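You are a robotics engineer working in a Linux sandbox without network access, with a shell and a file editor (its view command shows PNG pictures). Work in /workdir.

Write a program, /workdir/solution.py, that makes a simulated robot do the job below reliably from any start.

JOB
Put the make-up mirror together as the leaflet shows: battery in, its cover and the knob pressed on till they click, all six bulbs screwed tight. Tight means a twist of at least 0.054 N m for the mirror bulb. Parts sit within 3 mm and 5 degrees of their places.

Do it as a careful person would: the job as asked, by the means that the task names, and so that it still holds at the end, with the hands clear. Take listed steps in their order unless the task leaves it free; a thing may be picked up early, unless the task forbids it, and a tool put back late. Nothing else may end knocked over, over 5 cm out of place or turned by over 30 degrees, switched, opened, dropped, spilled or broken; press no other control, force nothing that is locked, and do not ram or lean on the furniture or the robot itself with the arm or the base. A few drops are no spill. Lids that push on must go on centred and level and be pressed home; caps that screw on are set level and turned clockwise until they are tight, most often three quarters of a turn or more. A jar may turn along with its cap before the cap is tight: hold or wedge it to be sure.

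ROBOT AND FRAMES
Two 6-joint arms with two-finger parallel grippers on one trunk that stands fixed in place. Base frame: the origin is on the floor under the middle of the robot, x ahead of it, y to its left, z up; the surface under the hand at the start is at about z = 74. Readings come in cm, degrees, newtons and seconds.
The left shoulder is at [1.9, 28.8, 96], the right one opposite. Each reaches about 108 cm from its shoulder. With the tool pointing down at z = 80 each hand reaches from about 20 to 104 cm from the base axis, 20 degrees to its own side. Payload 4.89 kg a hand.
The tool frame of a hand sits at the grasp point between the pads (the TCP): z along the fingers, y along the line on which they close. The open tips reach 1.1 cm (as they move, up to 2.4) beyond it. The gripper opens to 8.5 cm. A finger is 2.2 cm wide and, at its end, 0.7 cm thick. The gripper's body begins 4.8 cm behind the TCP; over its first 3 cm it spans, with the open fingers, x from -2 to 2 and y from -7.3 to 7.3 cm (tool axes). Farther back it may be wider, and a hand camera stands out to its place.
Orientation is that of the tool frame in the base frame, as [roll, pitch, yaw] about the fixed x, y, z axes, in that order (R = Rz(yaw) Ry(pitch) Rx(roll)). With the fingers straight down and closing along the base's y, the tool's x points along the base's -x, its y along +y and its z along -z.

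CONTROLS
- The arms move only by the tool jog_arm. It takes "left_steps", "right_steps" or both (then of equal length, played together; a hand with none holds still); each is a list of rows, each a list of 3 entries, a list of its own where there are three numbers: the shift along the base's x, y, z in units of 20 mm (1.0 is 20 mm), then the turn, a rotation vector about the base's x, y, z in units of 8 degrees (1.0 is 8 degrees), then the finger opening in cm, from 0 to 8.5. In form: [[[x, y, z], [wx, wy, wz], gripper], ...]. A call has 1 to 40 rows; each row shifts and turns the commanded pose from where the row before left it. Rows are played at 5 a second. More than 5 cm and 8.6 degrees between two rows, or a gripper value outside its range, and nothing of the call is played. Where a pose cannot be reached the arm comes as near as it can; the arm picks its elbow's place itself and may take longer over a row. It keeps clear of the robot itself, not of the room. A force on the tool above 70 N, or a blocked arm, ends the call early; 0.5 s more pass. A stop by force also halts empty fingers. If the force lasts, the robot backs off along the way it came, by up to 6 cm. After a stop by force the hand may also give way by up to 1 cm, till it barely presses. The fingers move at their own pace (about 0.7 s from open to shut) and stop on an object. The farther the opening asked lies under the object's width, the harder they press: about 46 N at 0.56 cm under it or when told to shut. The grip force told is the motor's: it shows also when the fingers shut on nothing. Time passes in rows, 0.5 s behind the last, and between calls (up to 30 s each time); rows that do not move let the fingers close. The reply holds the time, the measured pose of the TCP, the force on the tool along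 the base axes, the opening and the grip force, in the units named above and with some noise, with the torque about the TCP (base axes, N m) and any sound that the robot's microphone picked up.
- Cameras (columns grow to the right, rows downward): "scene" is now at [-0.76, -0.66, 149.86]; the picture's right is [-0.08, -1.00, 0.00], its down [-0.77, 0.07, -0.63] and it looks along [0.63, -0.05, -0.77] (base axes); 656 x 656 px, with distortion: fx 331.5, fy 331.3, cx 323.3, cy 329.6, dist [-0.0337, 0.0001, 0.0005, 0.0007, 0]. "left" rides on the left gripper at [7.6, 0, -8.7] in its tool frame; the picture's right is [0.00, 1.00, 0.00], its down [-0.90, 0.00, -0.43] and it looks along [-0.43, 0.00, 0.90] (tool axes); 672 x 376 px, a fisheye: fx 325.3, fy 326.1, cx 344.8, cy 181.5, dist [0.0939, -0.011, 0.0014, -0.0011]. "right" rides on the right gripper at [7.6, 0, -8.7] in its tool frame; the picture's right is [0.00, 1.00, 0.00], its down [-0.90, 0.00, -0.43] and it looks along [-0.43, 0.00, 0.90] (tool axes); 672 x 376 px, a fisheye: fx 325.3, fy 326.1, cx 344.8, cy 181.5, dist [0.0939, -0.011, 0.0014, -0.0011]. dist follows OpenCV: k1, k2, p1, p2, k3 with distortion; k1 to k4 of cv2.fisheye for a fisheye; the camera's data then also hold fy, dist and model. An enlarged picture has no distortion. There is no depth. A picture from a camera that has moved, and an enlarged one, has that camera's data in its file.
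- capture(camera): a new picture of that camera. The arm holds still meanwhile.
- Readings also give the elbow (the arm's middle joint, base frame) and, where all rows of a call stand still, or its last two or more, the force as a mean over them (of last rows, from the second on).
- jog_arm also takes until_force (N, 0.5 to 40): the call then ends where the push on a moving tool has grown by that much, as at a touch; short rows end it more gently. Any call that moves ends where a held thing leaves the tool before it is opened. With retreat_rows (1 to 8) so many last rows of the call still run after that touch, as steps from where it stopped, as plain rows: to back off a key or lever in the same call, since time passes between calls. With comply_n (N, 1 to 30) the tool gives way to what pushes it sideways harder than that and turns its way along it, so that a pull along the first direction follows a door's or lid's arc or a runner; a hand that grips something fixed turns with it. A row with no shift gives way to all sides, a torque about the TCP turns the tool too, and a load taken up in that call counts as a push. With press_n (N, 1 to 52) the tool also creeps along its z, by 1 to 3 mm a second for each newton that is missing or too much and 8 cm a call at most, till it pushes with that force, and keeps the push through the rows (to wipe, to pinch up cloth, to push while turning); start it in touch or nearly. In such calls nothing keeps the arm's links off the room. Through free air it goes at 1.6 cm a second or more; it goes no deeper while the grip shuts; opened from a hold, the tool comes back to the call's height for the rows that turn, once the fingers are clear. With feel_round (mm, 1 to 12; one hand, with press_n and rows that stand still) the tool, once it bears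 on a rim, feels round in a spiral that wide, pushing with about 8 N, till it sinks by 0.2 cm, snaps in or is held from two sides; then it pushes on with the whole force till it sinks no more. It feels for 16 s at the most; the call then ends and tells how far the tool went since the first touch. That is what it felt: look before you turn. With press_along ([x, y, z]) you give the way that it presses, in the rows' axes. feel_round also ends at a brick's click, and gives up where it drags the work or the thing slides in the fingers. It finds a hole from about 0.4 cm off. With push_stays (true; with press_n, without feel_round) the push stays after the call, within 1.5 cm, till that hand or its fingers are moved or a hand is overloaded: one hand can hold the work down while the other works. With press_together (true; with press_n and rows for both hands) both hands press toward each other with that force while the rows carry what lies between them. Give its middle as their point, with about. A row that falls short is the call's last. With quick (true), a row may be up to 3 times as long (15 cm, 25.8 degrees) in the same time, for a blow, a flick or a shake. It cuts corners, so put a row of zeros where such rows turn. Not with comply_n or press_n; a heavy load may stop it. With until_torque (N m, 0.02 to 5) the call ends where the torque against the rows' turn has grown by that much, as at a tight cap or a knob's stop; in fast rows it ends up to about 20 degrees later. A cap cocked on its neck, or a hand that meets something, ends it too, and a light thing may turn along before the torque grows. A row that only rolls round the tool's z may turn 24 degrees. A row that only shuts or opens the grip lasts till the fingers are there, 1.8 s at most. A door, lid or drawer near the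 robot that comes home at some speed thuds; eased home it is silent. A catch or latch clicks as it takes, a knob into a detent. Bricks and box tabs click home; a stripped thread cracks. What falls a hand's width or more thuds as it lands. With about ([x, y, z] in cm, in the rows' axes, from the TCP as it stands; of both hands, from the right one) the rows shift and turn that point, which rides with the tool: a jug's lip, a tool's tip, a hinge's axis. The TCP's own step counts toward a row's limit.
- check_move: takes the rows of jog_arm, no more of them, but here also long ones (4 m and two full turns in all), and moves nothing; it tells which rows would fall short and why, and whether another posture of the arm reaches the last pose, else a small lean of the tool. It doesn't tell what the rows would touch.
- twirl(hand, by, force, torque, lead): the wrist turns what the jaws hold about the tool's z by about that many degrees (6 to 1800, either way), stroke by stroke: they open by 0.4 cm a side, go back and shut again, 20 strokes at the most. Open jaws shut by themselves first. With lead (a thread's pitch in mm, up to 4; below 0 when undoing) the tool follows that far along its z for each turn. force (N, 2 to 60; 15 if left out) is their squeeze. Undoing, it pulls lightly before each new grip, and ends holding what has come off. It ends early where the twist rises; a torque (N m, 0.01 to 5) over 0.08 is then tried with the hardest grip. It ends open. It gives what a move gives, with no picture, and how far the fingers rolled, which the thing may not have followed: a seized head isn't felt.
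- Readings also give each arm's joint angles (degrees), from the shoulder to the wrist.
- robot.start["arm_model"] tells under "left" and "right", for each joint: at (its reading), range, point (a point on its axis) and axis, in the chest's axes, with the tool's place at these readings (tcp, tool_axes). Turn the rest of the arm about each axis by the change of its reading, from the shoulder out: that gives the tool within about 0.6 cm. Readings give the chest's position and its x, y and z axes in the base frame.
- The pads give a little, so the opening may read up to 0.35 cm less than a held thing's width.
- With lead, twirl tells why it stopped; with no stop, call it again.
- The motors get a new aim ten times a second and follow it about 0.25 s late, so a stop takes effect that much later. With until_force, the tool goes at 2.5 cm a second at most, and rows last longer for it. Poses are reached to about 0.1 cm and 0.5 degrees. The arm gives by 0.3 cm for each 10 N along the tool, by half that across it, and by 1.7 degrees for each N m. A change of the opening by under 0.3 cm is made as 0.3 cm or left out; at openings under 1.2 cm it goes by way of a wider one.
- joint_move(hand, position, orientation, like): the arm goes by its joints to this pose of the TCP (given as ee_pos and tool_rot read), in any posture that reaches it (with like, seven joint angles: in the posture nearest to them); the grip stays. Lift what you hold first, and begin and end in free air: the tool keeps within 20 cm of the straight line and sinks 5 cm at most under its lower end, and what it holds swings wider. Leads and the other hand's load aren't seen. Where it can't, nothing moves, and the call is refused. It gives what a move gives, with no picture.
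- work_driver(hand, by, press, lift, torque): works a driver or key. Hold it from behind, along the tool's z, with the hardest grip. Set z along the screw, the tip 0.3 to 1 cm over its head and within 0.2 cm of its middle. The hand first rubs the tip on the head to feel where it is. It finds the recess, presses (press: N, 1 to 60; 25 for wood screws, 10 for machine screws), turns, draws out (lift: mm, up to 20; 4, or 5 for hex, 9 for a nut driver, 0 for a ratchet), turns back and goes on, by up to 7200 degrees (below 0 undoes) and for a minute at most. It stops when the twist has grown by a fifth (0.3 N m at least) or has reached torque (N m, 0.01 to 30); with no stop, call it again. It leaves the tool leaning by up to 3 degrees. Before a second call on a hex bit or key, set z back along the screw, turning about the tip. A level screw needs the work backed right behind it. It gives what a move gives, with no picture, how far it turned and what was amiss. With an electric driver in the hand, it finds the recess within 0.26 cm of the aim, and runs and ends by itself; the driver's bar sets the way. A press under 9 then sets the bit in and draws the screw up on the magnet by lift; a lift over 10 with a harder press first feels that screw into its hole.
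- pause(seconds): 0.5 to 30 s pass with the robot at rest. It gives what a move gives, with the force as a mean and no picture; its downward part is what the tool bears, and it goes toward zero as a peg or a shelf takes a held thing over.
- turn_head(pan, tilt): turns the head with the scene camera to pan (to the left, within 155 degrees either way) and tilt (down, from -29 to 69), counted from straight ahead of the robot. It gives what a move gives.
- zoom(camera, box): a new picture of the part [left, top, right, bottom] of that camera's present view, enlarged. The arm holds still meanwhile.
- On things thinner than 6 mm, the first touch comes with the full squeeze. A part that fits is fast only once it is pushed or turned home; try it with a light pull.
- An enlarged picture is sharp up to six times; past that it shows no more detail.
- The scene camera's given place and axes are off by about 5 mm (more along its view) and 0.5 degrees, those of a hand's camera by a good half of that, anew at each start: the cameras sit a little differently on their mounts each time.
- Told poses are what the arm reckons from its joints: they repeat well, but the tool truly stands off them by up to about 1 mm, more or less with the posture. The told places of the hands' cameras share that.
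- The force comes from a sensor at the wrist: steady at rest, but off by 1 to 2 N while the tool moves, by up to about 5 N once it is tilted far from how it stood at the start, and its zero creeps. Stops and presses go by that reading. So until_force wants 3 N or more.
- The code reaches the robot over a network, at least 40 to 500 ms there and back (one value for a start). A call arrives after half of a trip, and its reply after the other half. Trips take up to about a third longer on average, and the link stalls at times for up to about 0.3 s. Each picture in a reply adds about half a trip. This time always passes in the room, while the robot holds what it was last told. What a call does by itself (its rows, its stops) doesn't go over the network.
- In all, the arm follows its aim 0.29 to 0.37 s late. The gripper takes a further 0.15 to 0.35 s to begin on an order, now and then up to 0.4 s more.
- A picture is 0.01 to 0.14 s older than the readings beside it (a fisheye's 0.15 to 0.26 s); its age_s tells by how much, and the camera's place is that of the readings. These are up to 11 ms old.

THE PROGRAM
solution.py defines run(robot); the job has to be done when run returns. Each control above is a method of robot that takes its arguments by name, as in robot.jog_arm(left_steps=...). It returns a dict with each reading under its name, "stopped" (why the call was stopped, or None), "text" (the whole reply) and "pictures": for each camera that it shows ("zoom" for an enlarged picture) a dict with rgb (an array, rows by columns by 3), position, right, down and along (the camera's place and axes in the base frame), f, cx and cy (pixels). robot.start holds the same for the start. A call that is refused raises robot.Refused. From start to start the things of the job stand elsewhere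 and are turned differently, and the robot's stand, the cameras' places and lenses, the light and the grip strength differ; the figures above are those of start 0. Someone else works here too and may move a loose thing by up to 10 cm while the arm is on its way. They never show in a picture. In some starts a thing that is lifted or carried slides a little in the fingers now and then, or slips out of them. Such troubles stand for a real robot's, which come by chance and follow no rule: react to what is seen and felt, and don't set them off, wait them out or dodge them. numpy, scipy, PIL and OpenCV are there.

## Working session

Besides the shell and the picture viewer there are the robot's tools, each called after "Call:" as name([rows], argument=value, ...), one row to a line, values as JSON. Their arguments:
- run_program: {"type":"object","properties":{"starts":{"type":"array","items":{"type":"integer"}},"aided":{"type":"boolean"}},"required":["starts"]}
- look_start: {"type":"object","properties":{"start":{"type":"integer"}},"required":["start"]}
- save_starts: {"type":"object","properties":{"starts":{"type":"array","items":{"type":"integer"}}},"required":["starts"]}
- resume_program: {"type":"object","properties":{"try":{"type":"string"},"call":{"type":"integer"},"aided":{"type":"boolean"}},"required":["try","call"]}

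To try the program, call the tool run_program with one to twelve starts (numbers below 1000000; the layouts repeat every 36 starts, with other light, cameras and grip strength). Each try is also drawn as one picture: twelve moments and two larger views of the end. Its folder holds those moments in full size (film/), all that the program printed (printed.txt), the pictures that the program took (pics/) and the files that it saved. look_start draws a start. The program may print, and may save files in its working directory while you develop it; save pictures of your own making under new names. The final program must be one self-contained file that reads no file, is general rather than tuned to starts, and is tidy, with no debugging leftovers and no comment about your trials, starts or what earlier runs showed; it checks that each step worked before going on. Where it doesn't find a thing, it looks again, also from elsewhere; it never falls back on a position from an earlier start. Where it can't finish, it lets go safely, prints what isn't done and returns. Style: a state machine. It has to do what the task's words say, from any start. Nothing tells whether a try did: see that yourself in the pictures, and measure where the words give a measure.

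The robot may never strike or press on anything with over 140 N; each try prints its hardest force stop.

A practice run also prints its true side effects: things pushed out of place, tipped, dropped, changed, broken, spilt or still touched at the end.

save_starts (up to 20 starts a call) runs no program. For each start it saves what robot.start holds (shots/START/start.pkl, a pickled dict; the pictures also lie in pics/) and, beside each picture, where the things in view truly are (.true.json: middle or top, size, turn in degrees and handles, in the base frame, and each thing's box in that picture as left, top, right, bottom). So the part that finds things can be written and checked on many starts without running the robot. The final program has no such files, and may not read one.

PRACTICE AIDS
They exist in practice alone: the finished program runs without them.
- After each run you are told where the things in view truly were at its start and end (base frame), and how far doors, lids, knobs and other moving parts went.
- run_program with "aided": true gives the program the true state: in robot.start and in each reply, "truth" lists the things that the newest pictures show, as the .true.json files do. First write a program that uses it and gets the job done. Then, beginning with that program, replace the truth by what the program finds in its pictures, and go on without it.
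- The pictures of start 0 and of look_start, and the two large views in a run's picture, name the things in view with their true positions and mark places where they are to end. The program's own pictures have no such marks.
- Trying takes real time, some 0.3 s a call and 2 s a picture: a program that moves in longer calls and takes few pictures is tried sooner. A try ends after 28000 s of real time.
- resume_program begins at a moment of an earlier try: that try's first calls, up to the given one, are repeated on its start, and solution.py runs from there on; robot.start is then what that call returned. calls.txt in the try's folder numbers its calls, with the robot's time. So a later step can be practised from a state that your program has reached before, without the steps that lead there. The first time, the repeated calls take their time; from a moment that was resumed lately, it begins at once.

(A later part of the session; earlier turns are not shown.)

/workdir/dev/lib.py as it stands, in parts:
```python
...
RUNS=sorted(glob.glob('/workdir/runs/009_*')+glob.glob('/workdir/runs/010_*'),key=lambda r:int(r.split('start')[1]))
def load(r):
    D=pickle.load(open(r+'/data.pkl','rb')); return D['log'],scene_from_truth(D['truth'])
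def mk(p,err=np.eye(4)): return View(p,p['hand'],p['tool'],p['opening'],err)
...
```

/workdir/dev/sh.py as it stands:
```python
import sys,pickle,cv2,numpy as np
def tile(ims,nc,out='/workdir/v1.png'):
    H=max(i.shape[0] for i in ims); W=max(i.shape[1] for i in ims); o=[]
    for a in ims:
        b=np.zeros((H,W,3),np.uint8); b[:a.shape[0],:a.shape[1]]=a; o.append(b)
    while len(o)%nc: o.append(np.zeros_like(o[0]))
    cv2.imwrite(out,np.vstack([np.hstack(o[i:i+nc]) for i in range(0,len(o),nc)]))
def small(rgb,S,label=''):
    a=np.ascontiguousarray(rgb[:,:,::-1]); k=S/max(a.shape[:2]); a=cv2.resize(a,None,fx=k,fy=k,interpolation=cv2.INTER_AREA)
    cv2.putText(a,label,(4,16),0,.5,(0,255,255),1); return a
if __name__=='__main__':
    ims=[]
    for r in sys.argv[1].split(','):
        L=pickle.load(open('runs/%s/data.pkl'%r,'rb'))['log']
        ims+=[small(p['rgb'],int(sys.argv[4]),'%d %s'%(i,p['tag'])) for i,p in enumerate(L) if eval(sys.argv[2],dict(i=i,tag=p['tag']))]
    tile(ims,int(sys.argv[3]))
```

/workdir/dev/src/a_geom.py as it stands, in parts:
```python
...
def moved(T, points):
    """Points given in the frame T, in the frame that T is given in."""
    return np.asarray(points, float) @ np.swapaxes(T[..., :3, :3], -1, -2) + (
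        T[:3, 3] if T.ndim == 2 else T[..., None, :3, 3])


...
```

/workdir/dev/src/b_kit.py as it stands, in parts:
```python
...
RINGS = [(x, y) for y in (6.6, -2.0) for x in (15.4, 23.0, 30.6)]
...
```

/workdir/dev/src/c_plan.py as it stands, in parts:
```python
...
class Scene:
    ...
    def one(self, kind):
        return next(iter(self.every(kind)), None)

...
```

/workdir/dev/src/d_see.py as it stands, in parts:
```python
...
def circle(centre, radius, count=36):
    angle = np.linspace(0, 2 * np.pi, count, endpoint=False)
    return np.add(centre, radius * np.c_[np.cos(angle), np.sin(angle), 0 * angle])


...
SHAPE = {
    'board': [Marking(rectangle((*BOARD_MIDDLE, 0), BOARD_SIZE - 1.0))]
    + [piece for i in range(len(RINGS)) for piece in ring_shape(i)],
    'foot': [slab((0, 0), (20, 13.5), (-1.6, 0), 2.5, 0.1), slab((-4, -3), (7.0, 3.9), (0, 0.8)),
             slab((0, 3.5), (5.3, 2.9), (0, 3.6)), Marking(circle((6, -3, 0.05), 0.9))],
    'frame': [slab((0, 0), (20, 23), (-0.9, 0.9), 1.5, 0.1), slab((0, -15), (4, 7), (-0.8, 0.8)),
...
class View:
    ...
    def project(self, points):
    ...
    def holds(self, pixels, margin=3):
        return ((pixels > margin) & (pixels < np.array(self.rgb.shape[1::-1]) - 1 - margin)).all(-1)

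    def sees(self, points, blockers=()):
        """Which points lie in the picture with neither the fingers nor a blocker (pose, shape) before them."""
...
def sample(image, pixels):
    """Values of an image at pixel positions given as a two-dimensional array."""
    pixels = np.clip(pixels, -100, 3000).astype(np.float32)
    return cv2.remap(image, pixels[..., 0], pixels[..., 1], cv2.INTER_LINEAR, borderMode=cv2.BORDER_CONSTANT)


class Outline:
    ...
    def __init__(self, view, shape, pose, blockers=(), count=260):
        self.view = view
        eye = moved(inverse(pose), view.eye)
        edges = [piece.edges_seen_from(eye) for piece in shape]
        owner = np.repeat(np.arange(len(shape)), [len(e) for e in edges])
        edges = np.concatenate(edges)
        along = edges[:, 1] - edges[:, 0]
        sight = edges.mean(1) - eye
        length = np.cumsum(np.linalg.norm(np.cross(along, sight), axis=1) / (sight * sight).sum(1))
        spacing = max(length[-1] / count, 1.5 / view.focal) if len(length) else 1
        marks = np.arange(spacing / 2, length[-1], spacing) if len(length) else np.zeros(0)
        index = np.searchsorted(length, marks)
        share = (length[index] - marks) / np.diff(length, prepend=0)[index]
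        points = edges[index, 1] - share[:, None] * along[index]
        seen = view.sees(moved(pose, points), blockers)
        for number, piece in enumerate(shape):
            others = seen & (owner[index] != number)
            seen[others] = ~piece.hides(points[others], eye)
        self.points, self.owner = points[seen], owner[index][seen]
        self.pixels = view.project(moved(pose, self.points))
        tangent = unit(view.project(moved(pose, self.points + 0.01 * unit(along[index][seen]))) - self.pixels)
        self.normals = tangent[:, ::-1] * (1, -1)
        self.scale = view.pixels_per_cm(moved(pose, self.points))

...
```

View /workdir/v2.png

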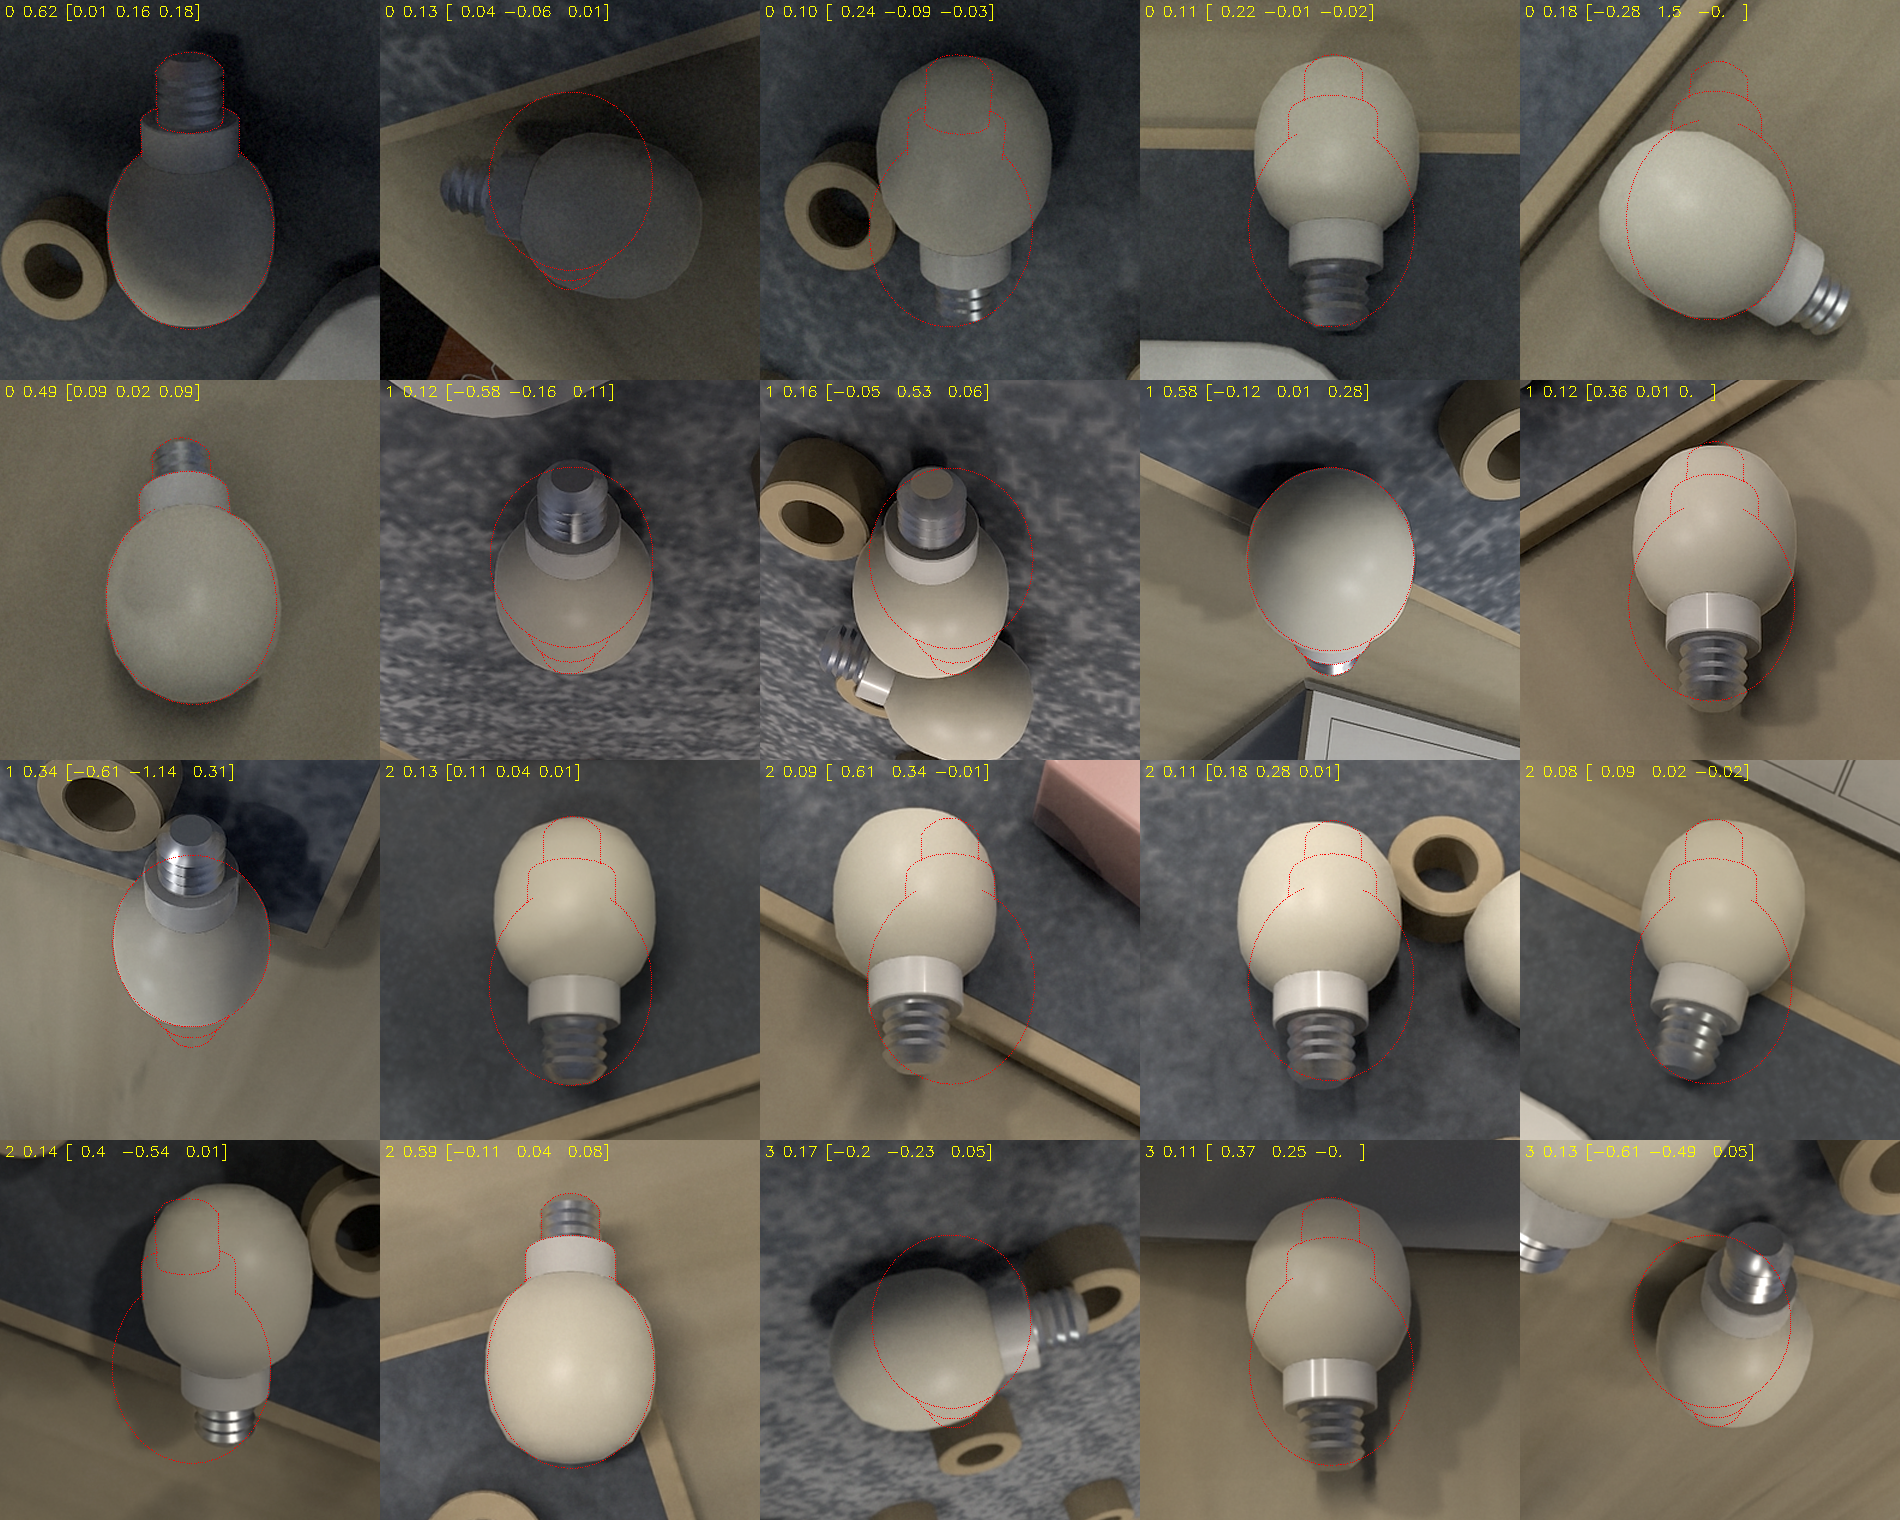

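View /workdir/v1.png

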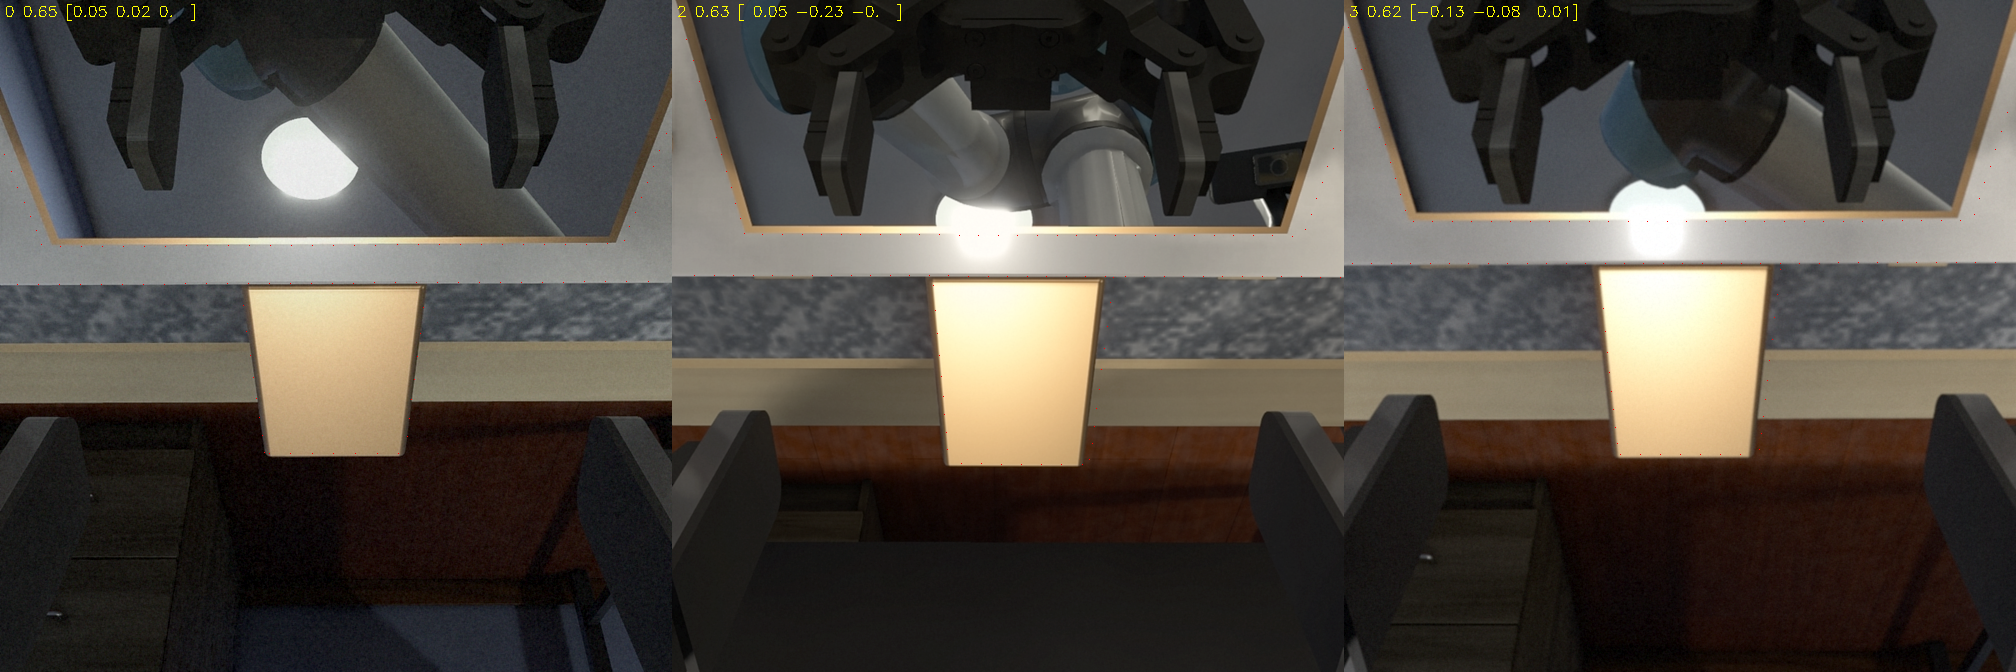

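```bash
cd /workdir && python3 - <<'E'
p='dev/src/d_see.py'; s=open(p).read()
old=s[s.index("        edges = np.concatenate(edges)\n"):s.index("        spacing = max(length[-1]")]
new='''        edges = np.concatenate(edges)
        cuts = (np.linalg.norm(edges[:, 1] - edges[:, 0], axis=1) / 1.5).astype(int) + 1
        part = np.arange(cuts.sum()) - np.repeat(np.cumsum(cuts) - cuts, cuts)
        along = np.repeat((edges[:, 1] - edges[:, 0]) / cuts[:, None], cuts, 0)
        ends, owner = np.repeat(edges[:, 0], cuts, 0) + (part + 1)[:, None] * along, np.repeat(owner, cuts)
        sight = ends - along / 2 - eye
        length = np.cumsum(np.linalg.norm(np.cross(along, sight), axis=1) / (sight * sight).sum(1)
                           * view.holds(view.project(moved(pose, ends - along / 2)), -20))
'''
s=s.replace(old,new).replace("points = edges[index, 1] - share[:, None] * along[index]","points = ends[index] - share[:, None] * along[index]")
open(p,'w').write(s)
E
cat > dev/t_v5.py <<'E'
exec(open('/workdir/dev/lib.py').read())
C=pickle.load(open('/workdir/dev/cal.pkl','rb')); S={}; rng=np.random.default_rng(0)
for r in RUNS:
    L,sc=load(r); D=pickle.load(open(r+'/data.pkl','rb')); B=sc.one('board').pose; W=[]
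    for p in L:
        if not p['tag'].startswith(('survey','kit')): continue
        v=mk(p,C[r,p['hand']][0]); bl=[(t.pose,SHAPE[t.kind]) for t in sc.things if t.kind!='board']
        sm=cv2.GaussianBlur(v.rgb,(0,0),1.0)
        def col(pts,b=()):
            pts=np.array(pts); pts=pts[v.sees(pts,b)]
            return sample(sm,v.project(pts)[None])[0] if len(pts) else np.zeros((0,3))
        w=col(moved(B,[(x,y,1.65) for x in (2,3,-8.5,8.5) for y in (-4.5,-1,0.5)]),bl)
        if not len(w): continue
        w=np.median(w,0); W.append(w)
        add=lambda k,c:S.setdefault(k,[]).append(np.c_[np.log((c[:,0]+4)/(c[:,1]+4))-np.log((w[0]+4)/(w[1]+4)),np.log((c[:,2]+4)/(c[:,1]+4))-np.log((w[2]+4)/(w[1]+4)),c.mean(1)/w.mean()])
        for t in D['truth']:
            k=t['name'].split()[-1]
            if k in('battery','cover','knob','bulb'): add(k,col(np.array(t['centre'])+rng.normal(0,.25 if k in('knob','bulb') else .6,(20,3))*[1,1,0]+[0,0,.5*(k!='bulb')]))
        add('mat',col(moved(B,np.c_[rng.uniform(-12,12,50),rng.uniform(-18,-8,50),np.zeros(50)+.05]),bl))
        add('table',col(moved(B,np.c_[rng.uniform(40,55,50),rng.uniform(-18,25,50),np.zeros(50)-.75]),bl))
        add('ring',col(moved(B,np.vstack([circle((x+.05,y,1.5),1.0,6) for x,y in RINGS])),bl))
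        add('rim',col(moved(B,np.c_[rng.uniform(-12,34,30),np.full(30,-19.7),np.zeros(30)]),bl))
    print(r[-7:],np.array(W).round().astype(int).tolist())
im=np.full((700,1000,3),255,np.uint8); cols=dict(battery=(0,160,0),cover=(200,100,255),knob=(0,120,255),bulb=(0,0,0),mat=(255,0,0),table=(0,200,200),ring=(0,0,160),rim=(150,150,150))
for k,a in S.items():
    a=np.vstack(a); print(k,np.percentile(a,[3,50,97],axis=0).T.round(2).tolist())
    for x,y,l in a[rng.permutation(len(a))[:1500]]: cv2.circle(im,(int(500+x*800),int(200-y*600)),1,cols[k],-1)
cv2.imwrite('/workdir/v1.png',im)
E
python3 dev/t_v5.py
```

```text
_start0 [[209, 209, 199], [214, 215, 208], [218, 218, 211]]
_start1 [[254, 241, 229], [254, 251, 240], [255, 254, 243]]
_start2 [[240, 231, 212], [118, 114, 107], [174, 166, 153]]
_start3 [[254, 250, 238], [252, 247, 236], [237, 232, 222]]
_start4 [[203, 201, 194], [228, 228, 223], [228, 230, 226]]
_start5 [[254, 254, 249], [254, 254, 254], [253, 253, 253]]
_start6 [[179, 178, 171], [129, 131, 127], [157, 158, 151]]
_start9 [[238, 240, 231], [165, 167, 164], [241, 243, 231]]
start11 [[254, 252, 237], [254, 252, 240], [255, 254, 247], [255, 255, 255]]
start12 [[250, 255, 253], [245, 255, 252], [255, 255, 255]]
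start13 [[233, 220, 207], [222, 210, 197], [246, 233, 220], [235, 233, 230]]
start16 [[224, 223, 224], [236, 236, 239], [249, 249, 252]]
battery [[-0.94, -0.56, -0.12], [-0.24, -0.15, -0.02], [0.41, 0.58, 1.0]]
cover [[0.12, 0.25, 0.28], [-0.08, -0.02, -0.01], [0.64, 0.83, 1.36]]
knob [[-0.02, 0.2, 0.26], [-0.39, -0.32, 0.02], [0.35, 0.65, 1.56]]
bulb [[-0.04, 0.02, 0.06], [-0.12, -0.07, 0.02], [0.66, 0.92, 1.47]]
mat [[-0.1, -0.07, -0.02], [0.04, 0.1, 0.13], [0.3, 0.42, 0.55]]
table [[0.03, 0.07, 0.11], [-0.23, -0.18, -0.13], [0.35, 0.58, 0.94]]
ring [[0.05, 0.09, 0.12], [-0.24, -0.19, -0.11], [0.53, 0.68, 1.02]]
rim [[0.06, 0.09, 0.14], [-0.23, -0.2, -0.15], [0.56, 0.71, 1.14]]
```

View /workdir/v1.png

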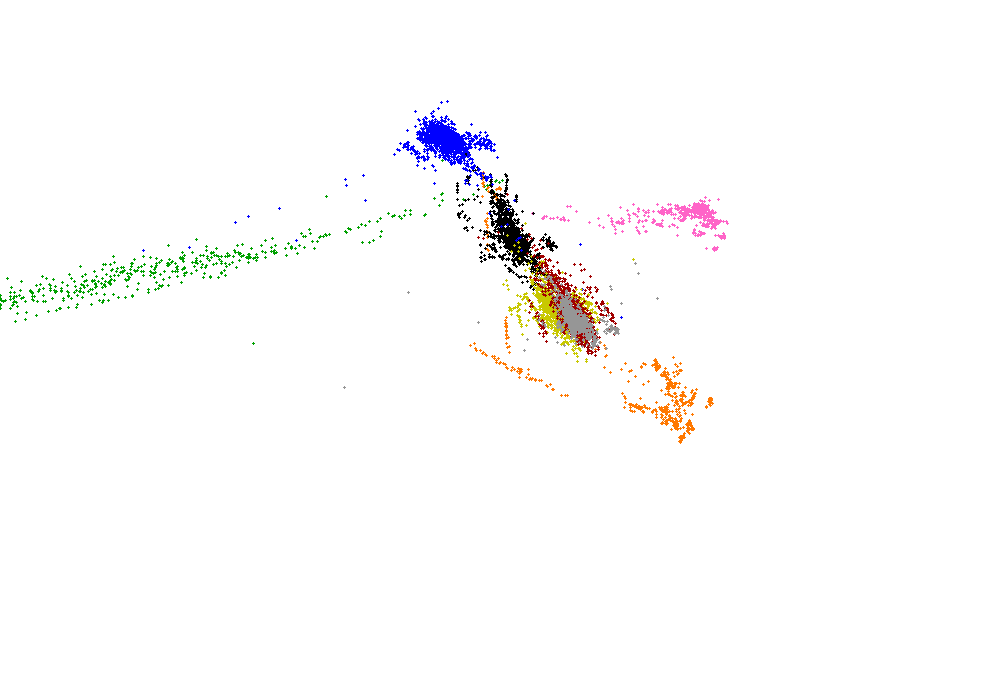

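```bash
cd /workdir; ls; ls dev dev/src runs; wc -l dev/src/*; cat dev/src/a_geom.py
```

```text
dev
pics
runs
sheet0.png
sheet12.png
sheet18.png
sheet6.png
shots
solution.py
start0
t1.py
t2.py
t3.py
t4.py
v1.png
v2.png
dev:
base0.py
cal.pkl
collect.py
e1.py
e2.py
e3.py
e4.py
kin0.py
lay.py
lib.py
pp.sh
rect.py
sh.py
shapefit.py
sheet.py
src
t_g.py
t_kin.py
t_p2.py
t_plan.py
t_v1.py
t_v2.py
t_v3.py
t_v4.py
t_v5.py
truthscene.py
x0.py

dev/src:
a_geom.py
b_kit.py
c_plan.py
d_see.py
e_arms.py

runs:
002_start0
003_start0
004_start2
005_start2
006_start2
007_start12
008_start13
009_start0
009_start13
010_start1
010_start11
010_start12
010_start16
010_start2
010_start3
010_start4
010_start5
010_start6
010_start9
  329 dev/src/a_geom.py
  111 dev/src/b_kit.py
  206 dev/src/c_plan.py
  336 dev/src/d_see.py
  101 dev/src/e_arms.py
 1083 total
"""Puts the make-up mirror together: battery, cover, knob, frame and six bulbs.

Lengths are in cm, angles in degrees, poses are 4 x 4 matrices in the base frame.
"""
from dataclasses import dataclass, field
from itertools import product

import cv2
import numpy as np
from scipy.sparse.csgraph import dijkstra
from scipy.spatial import ConvexHull
from scipy.spatial.transform import Rotation

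HANDS = ('left', 'right')
OTHER = {'left': 'right', 'right': 'left'}
X, Y, Z = np.eye(3)


# ---------------------------------------------------------------- poses

def unit(v):
    v = np.asarray(v, float)
    return v / np.maximum(np.linalg.norm(v, axis=-1, keepdims=True), 1e-12)


def motion(delta):
    """Pose from a shift and a rotation vector; takes one or many."""
    delta = np.asarray(delta, float)
    T = np.zeros(delta.shape[:-1] + (4, 4))
    T[..., :3, :3] = Rotation.from_rotvec(delta[..., 3:], degrees=True).as_matrix()
    T[..., :3, 3] = delta[..., :3]
    T[..., 3, 3] = 1
    return T


def shift(x, y, z):
    return motion([x, y, z, 0, 0, 0])


def turn(axis, angle):
    return motion(np.r_[0, 0, 0, np.multiply(axis, angle)])


def pose_of(point, z_axis, x_hint):
    z = unit(z_axis)
    x = unit(x_hint - z * np.dot(x_hint, z))
    T = shift(*point)
    T[:3, :3] = np.c_[x, np.cross(z, x), z]
    return T


def inverse(T):
    return np.linalg.inv(T)


def moved(T, points):
    """Points given in the frame T, in the frame that T is given in."""
    return np.asarray(points, float) @ np.swapaxes(T[..., :3, :3], -1, -2) + (
        T[:3, 3] if T.ndim == 2 else T[..., None, :3, 3])


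def step_between(A, B):
    """Shift and rotation vector, along the base axes, that lead from A to B."""
    spin = Rotation.from_matrix(B[..., :3, :3] @ np.swapaxes(A[..., :3, :3], -1, -2))
    return np.concatenate([B[..., :3, 3] - A[..., :3, 3], spin.as_rotvec(degrees=True)], -1)


def stepped(T, step):
    out = motion(step) @ shift(*-T[:3, 3]) @ T
    out[..., :3, 3] += T[:3, 3]
    return out


def distance(A, B):
    return float(np.linalg.norm(A[:3, 3] - B[:3, 3]))


def angle_between(u, v):
    return float(np.degrees(np.arccos(np.clip(unit(u) @ unit(v), -1, 1))))


def yaw_of(T):
    return float(np.degrees(np.arctan2(T[1, 0], T[0, 0])))


# ---------------------------------------------------------------- the arms

SIDE = {'left': -1.0, 'right': 1.0}
SHOULDER = {'left': np.array([6.0, 42.0, 96.0]), 'right': np.array([6.0, -42.0, 96.0])}
UPPER_ARM, FOREARM, WRIST_OFFSET, WRIST_LINK, TOOL_LENGTH = 42.5, 39.2, 13.4, 10.0, 24.2
JOINT_RANGE = np.array([[-170, 170], [-95, 112], [2, 164], [-66, 273], [-170, 170], [-175, 175]], float)
# Fine work keeps away from the joints' ends and from the stretched elbow.
WORK_RANGE = np.array([[-130, 130], [-85, 106], [16, 162], [-60, 267], [-164, 164], [-168, 168]], float)
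PARKS = [np.array([a, -24.0, 82.0, 64.0, 90.0, a]) for a in (-20.0, 10.0, -55.0, 35.0)]


def arm_axes(hand, swing):
    """Directions along and across the plane in which the arm folds."""
    zero = np.zeros_like(swing)
    return (np.stack([np.cos(swing), SIDE[hand] * np.sin(swing), zero], -1),
            np.stack([-np.sin(swing), SIDE[hand] * np.cos(swing), zero], -1))


def in_plane(ahead, pitch):
    return np.sin(pitch)[:, None] * ahead + np.cos(pitch)[:, None] * Z


def forward(hand, q):
    """Tool poses for rows of joint angles, and the two ends of each of the arm's links."""
    swing, lift, bend, nod, wag, roll = np.radians(np.atleast_2d(q)).T
    ahead, across = arm_axes(hand, swing)
    pitch = lift + bend - nod + np.pi / 2
    shoulder = np.broadcast_to(SHOULDER[hand], ahead.shape)
    elbow = shoulder + UPPER_ARM * in_plane(ahead, lift)
    wrist = elbow + FOREARM * in_plane(ahead, lift + bend)
    link = in_plane(ahead, pitch)
    knee = wrist + WRIST_OFFSET * across
    centre = knee + WRIST_LINK * link
    z = np.cos(wag)[:, None] * across + np.sin(wag)[:, None] * in_plane(ahead, pitch + np.pi / 2)
    x = -np.cos(roll)[:, None] * link - SIDE[hand] * np.sin(roll)[:, None] * np.cross(z, link)
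    T = np.zeros((len(z), 4, 4))
    T[:, :3] = np.stack([x, np.cross(z, x), z, centre + TOOL_LENGTH * z], -1)
    T[:, 3, 3] = 1
    links = [(shoulder - 12 * Z, shoulder + 2 * Z),
             (shoulder + 3.8 * across, shoulder + 15.8 * across),
             (shoulder + 13.8 * across, elbow + 13.8 * across),
             (elbow + 2.7 * across, elbow + 14.7 * across),
             (elbow + 0.7 * across, wrist + 0.7 * across),
             (wrist - 1.3 * across, wrist + 12.7 * across),
             (knee - link, centre + link),
             (centre - z, centre + 9 * z)]
    return T, links


def backward(hand, T, wrist_sign):
    """Joint angles for many tool poses with the wrist bent one way; NaN where out of reach."""
    T = np.reshape(T, (-1, 4, 4))
    z = T[:, :3, 2]
    centre = T[:, :3, 3] - TOOL_LENGTH * z - SHOULDER[hand]
    with np.errstate(invalid='ignore'):
        swing = (np.arctan2(SIDE[hand] * centre[:, 1], centre[:, 0])
                 - np.arcsin(WRIST_OFFSET / np.hypot(centre[:, 0], centre[:, 1])))
        ahead, across = arm_axes(hand, swing)
        wag = wrist_sign * np.arccos(np.clip((z * across).sum(1), -1, 1))
        pitch = np.arctan2(wrist_sign * (z * ahead).sum(1), wrist_sign * z[:, 2]) - np.pi / 2
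        out = (centre * ahead).sum(1) - WRIST_LINK * np.sin(pitch)
        up = centre[:, 2] - WRIST_LINK * np.cos(pitch)
        bend = np.arccos((out ** 2 + up ** 2 - UPPER_ARM ** 2 - FOREARM ** 2) / (2 * UPPER_ARM * FOREARM))
    lift = np.arctan2(out, up) - np.arctan2(FOREARM * np.sin(bend), UPPER_ARM + FOREARM * np.cos(bend))
    link = in_plane(ahead, pitch)
    x = T[:, :3, 0]
    roll = np.arctan2(-SIDE[hand] * (x * np.cross(z, link)).sum(1), -(x * link).sum(1))
    q = np.degrees(np.stack([swing, lift, bend, lift + bend + np.pi / 2 - pitch, wag, roll], -1))
    q[:, 3] = (q[:, 3] + 76) % 360 - 76
    return q


def within(q, limits):
    return ((q >= limits[:, 0]) & (q <= limits[:, 1])).all(-1)


def tip_reach(opening):
    """How far the fingertips stand out beyond the TCP."""
    return np.sqrt(5.75 ** 2 - (opening / 2 - 0.55) ** 2) - 3.3


LINK_RADII = (6.0, 6.0, 5.0, 5.5, 3.8, 4.0, 4.0, 4.0)
LINK_BALLS = (3, 3, 9, 3, 10, 4, 4, 4)
LINK_OF_BALL = np.repeat(np.arange(8), LINK_BALLS)
BALL_RADII = np.repeat(LINK_RADII, LINK_BALLS)


def link_balls(links):
    return np.concatenate([a[:, None] + np.linspace(0, 1, n)[:, None] * (b - a)[:, None]
                           for (a, b), n in zip(links, LINK_BALLS)], 1)


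def gripper_balls(opening):
    """Balls (x, y, z, radius) in the tool frame that wrap fingers, body and camera."""
    tip, pad = tip_reach(opening), opening / 2
    finger = [(x, pad + 0.36, tip - back, 0.52) for x in (-0.75, 0, 0.75) for back in (0.36, 1.2)]
    finger += [(x, pad + 0.65, tip - 2.3, 0.85) for x in (-0.5, 0.5)]
    finger += [(x, pad + 1.1, tip - 3.9, 1.25) for x in (-0.7, 0.7)]
    finger += [(0, pad + 2.3, tip - 4.3, 1.15), (0, pad / 2 + 4.15, tip / 2 - 5.65, 1.3),
               (0, 5.9, -7.0, 1.4), (0, 2.2, -7.0, 2.5), (-4.3, 1.0, -9.2, 1.8), (8.0, 0.9, -9.5, 2.5)]
    body = [(0, 0, -10.0, 4.35), (0, 0, -13.0, 4.35), (-4.3, 0, -11.0, 1.8),
            (7.6, 0, -11.0, 2.5), (5.2, 0, -12.0, 1.6)]
    finger = np.array(finger)
    return np.vstack([finger, finger * [1, -1, 1, 1], body])


# ---------------------------------------------------------------- keeping clear

def block(centre, size, radius=0.0):
    """A box with rounded edges: its pose, the half sizes of its core and the rounding."""
    return shift(*centre), np.maximum(np.divide(size, 2.0) - radius, 0), radius


def placed(T, blocks):
    return [(T @ pose, half, radius) for pose, half, radius in blocks]


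def balls_of(blocks):
    """Balls that stand for blocks while they are carried."""
    balls = []
    for pose, half, radius in blocks:
        grid = [np.linspace(-h, h, int(np.ceil(h / 1.6)) + 1) for h in half]
        balls += [(*point, radius + 0.1) for point in moved(pose, list(product(*grid)))]
    return np.array(balls)


def block_gaps(points, blocks):
    """Distance from each point to the nearest of the blocks."""
    flat = points.reshape(-1, 3).astype(np.float32)
    gaps = np.full(len(flat), np.inf, np.float32)
    for pose, half, radius in blocks:
        over = np.abs((flat - pose[:3, 3].astype(np.float32)) @ pose[:3, :3].astype(np.float32))
        over -= half.astype(np.float32)
        inside = np.minimum(np.maximum(np.maximum(over[:, 0], over[:, 1]), over[:, 2]), 0)
        np.maximum(over, 0, out=over)
        np.minimum(gaps, np.sqrt(np.einsum('ij,ij->i', over, over)) + inside - np.float32(radius), out=gaps)
    return gaps.reshape(points.shape[:-1])


def ball_gap(a, a_radii, b, b_radii):
    """Smallest gap between two sets of balls, for each row of the first."""
    squares = (a * a).sum(-1)[..., :, None] + (b * b).sum(-1)[..., None, :] - 2 * a @ np.swapaxes(b, -1, -2)
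    return (np.sqrt(np.maximum(squares, 0)) - a_radii[:, None] - b_radii).min((-1, -2))


ROBOT_BLOCKS = [block((1.5, 0, 70), (29, 112, 19.6)), block((-9.5, 0, 115), (11, 11, 80), 5.5),
                block((-5, 0, 152), (22, 22, 16), 6)]


class Space:
    """The room that one arm has, with the other arm standing still."""

    def __init__(self, hand, blocks, other_q, opening, load=()):
        self.hand, self.blocks = hand, ROBOT_BLOCKS + blocks
        self.tool = np.vstack([gripper_balls(opening), *([balls_of(load)] if load else [])])
        T, links = forward(OTHER[hand], other_q)
        gripper = gripper_balls(8.5)
        self.other = np.vstack([link_balls(links)[0], moved(T[0], gripper[:, :3])])
        self.other_radii = np.r_[BALL_RADII, gripper[:, 3]]

    def gaps(self, q):
        """Spare room at each row of joint angles; below zero the arm comes too close."""
        T, links = forward(self.hand, q)
        arm = link_balls(links)
        balls = np.concatenate([arm, moved(T, self.tool[:, :3])], 1)
        radii = np.r_[BALL_RADII, self.tool[:, 3]]
        link = np.r_[LINK_OF_BALL, np.full(len(self.tool), 8)]

        def own(near, far):
            return ball_gap(balls[:, near], radii[near], balls[:, far], radii[far])

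        free = link >= 2
        room = block_gaps(balls[:, free], self.blocks) - (radii + 1.6 * (link < 8))[free]
        return np.min([room.min(1), own(link >= 5, link <= 2) - 3.3,
                       own(link == 8, (link == 3) | (link == 4)) - 2.0,
                       ball_gap(balls, radii, self.other, self.other_radii) - 3.5], 0)

    def rate(self, stations, wrist_sign):
        """For sequences of tool poses (n, k, 4, 4): the least spare room, and the joint angles."""
        n, k = stations.shape[:2]
        q = backward(self.hand, stations, wrist_sign).reshape(n, k, 6)
        with np.errstate(invalid='ignore'):
            good = (within(q, WORK_RANGE) & (np.abs(q[..., 4]) > 7)).all(1)
            good &= (np.abs(np.diff(q, axis=1)) < 60).all((1, 2))
        room = np.full(n, -np.inf)
        for i in range(k):
            if good.any():
                gaps = self.gaps(q[good, i])
                room[good] = gaps if i == 0 else np.minimum(room[good], gaps)
                good &= room >= 0
        return room, q

    def route(self, start, goal):
        """Joint angles to pass through, in straight lines, from start to goal; None if there is no way."""
        ends = np.array([start, goal])
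        end_room = np.minimum(self.gaps(ends) - 0.15, 1.0)
        if self.line_is_free(start, goal, end_room):
            return ends
        rng = np.random.default_rng(0)
        for spread in (12, 28, 50):
            nodes = np.vstack([ends, self.waypoints(ends, spread, rng)])
            room = np.r_[end_room, np.ones(len(nodes) - 2)]
            tcp = forward(self.hand, nodes)[0][:, :3, 3]
            cost = (np.linalg.norm((nodes[:, None] - nodes) * [1, 1, 1, 0.5, 0.5, 0.3], axis=-1)
                    + np.linalg.norm(tcp[:, None] - tcp, axis=-1) + 4)
            known = set()
            for _ in range(400):
                length, before = dijkstra(cost, indices=1, return_predecessors=True)
                if not np.isfinite(length[0]):
                    break
                chain = [0]
                while chain[-1] != 1:
                    chain.append(before[chain[-1]])
                for i, j in zip(chain, chain[1:]):
                    if (i, j) not in known and not self.line_is_free(nodes[i], nodes[j], room[[i, j]]):
                        cost[i, j] = cost[j, i] = np.inf
                        break
                    known.add((i, j))
                else:
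                    return nodes[chain]
        return None

    def waypoints(self, ends, spread, rng):
        """Free postures above and behind the two ends, and around the line between them."""
        found = [PARKS[0]]
        for q, T in zip(ends, forward(self.hand, ends)[0]):
            near = [shift(0, 0, up) @ T @ shift(0, 0, -back) for up in (0, 4, 10, 22) for back in (0, 5, 12)]
            found += list(backward(self.hand, np.array(near[1:]), np.sign(q[4])))
        share = rng.uniform(0, 1, (120, 1)) + rng.normal(0, spread / 100, (120, 6))
        around = ends[0] + np.clip(share, 0, 1) * (ends[1] - ends[0])
        around += rng.normal(0, spread, (120, 6)) * [0.6, 0.5, 0.6, 1, 1, 1] - [0, spread / 3, 0, 0, 0, 0]
        nodes = np.vstack([found, around])
        with np.errstate(invalid='ignore'):
            nodes = nodes[within(nodes, WORK_RANGE) & (np.abs(nodes[:, 4]) > 16)]
        return nodes[self.gaps(nodes) > 1.2][:70]

    def line_is_free(self, a, b, end_room):
        travel = np.abs(b - a) @ [1.5, 1.4, 1.0, 0.5, 0.4, 0.25]
        share = np.linspace(0, 1, int(travel / 2.0) + 3)
        # The room asked for grows from what the ends have to a full centimetre.
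        wanted = np.minimum(np.minimum(end_room[0] + 0.08 * travel * share,
                                       end_room[1] + 0.08 * travel * (1 - share)), 1.0)
        q = a + share[:, None] * (b - a)
        return all((self.gaps(q[part]) >= wanted[part]).all() for part in (slice(2, None, 5), slice(None)))
```

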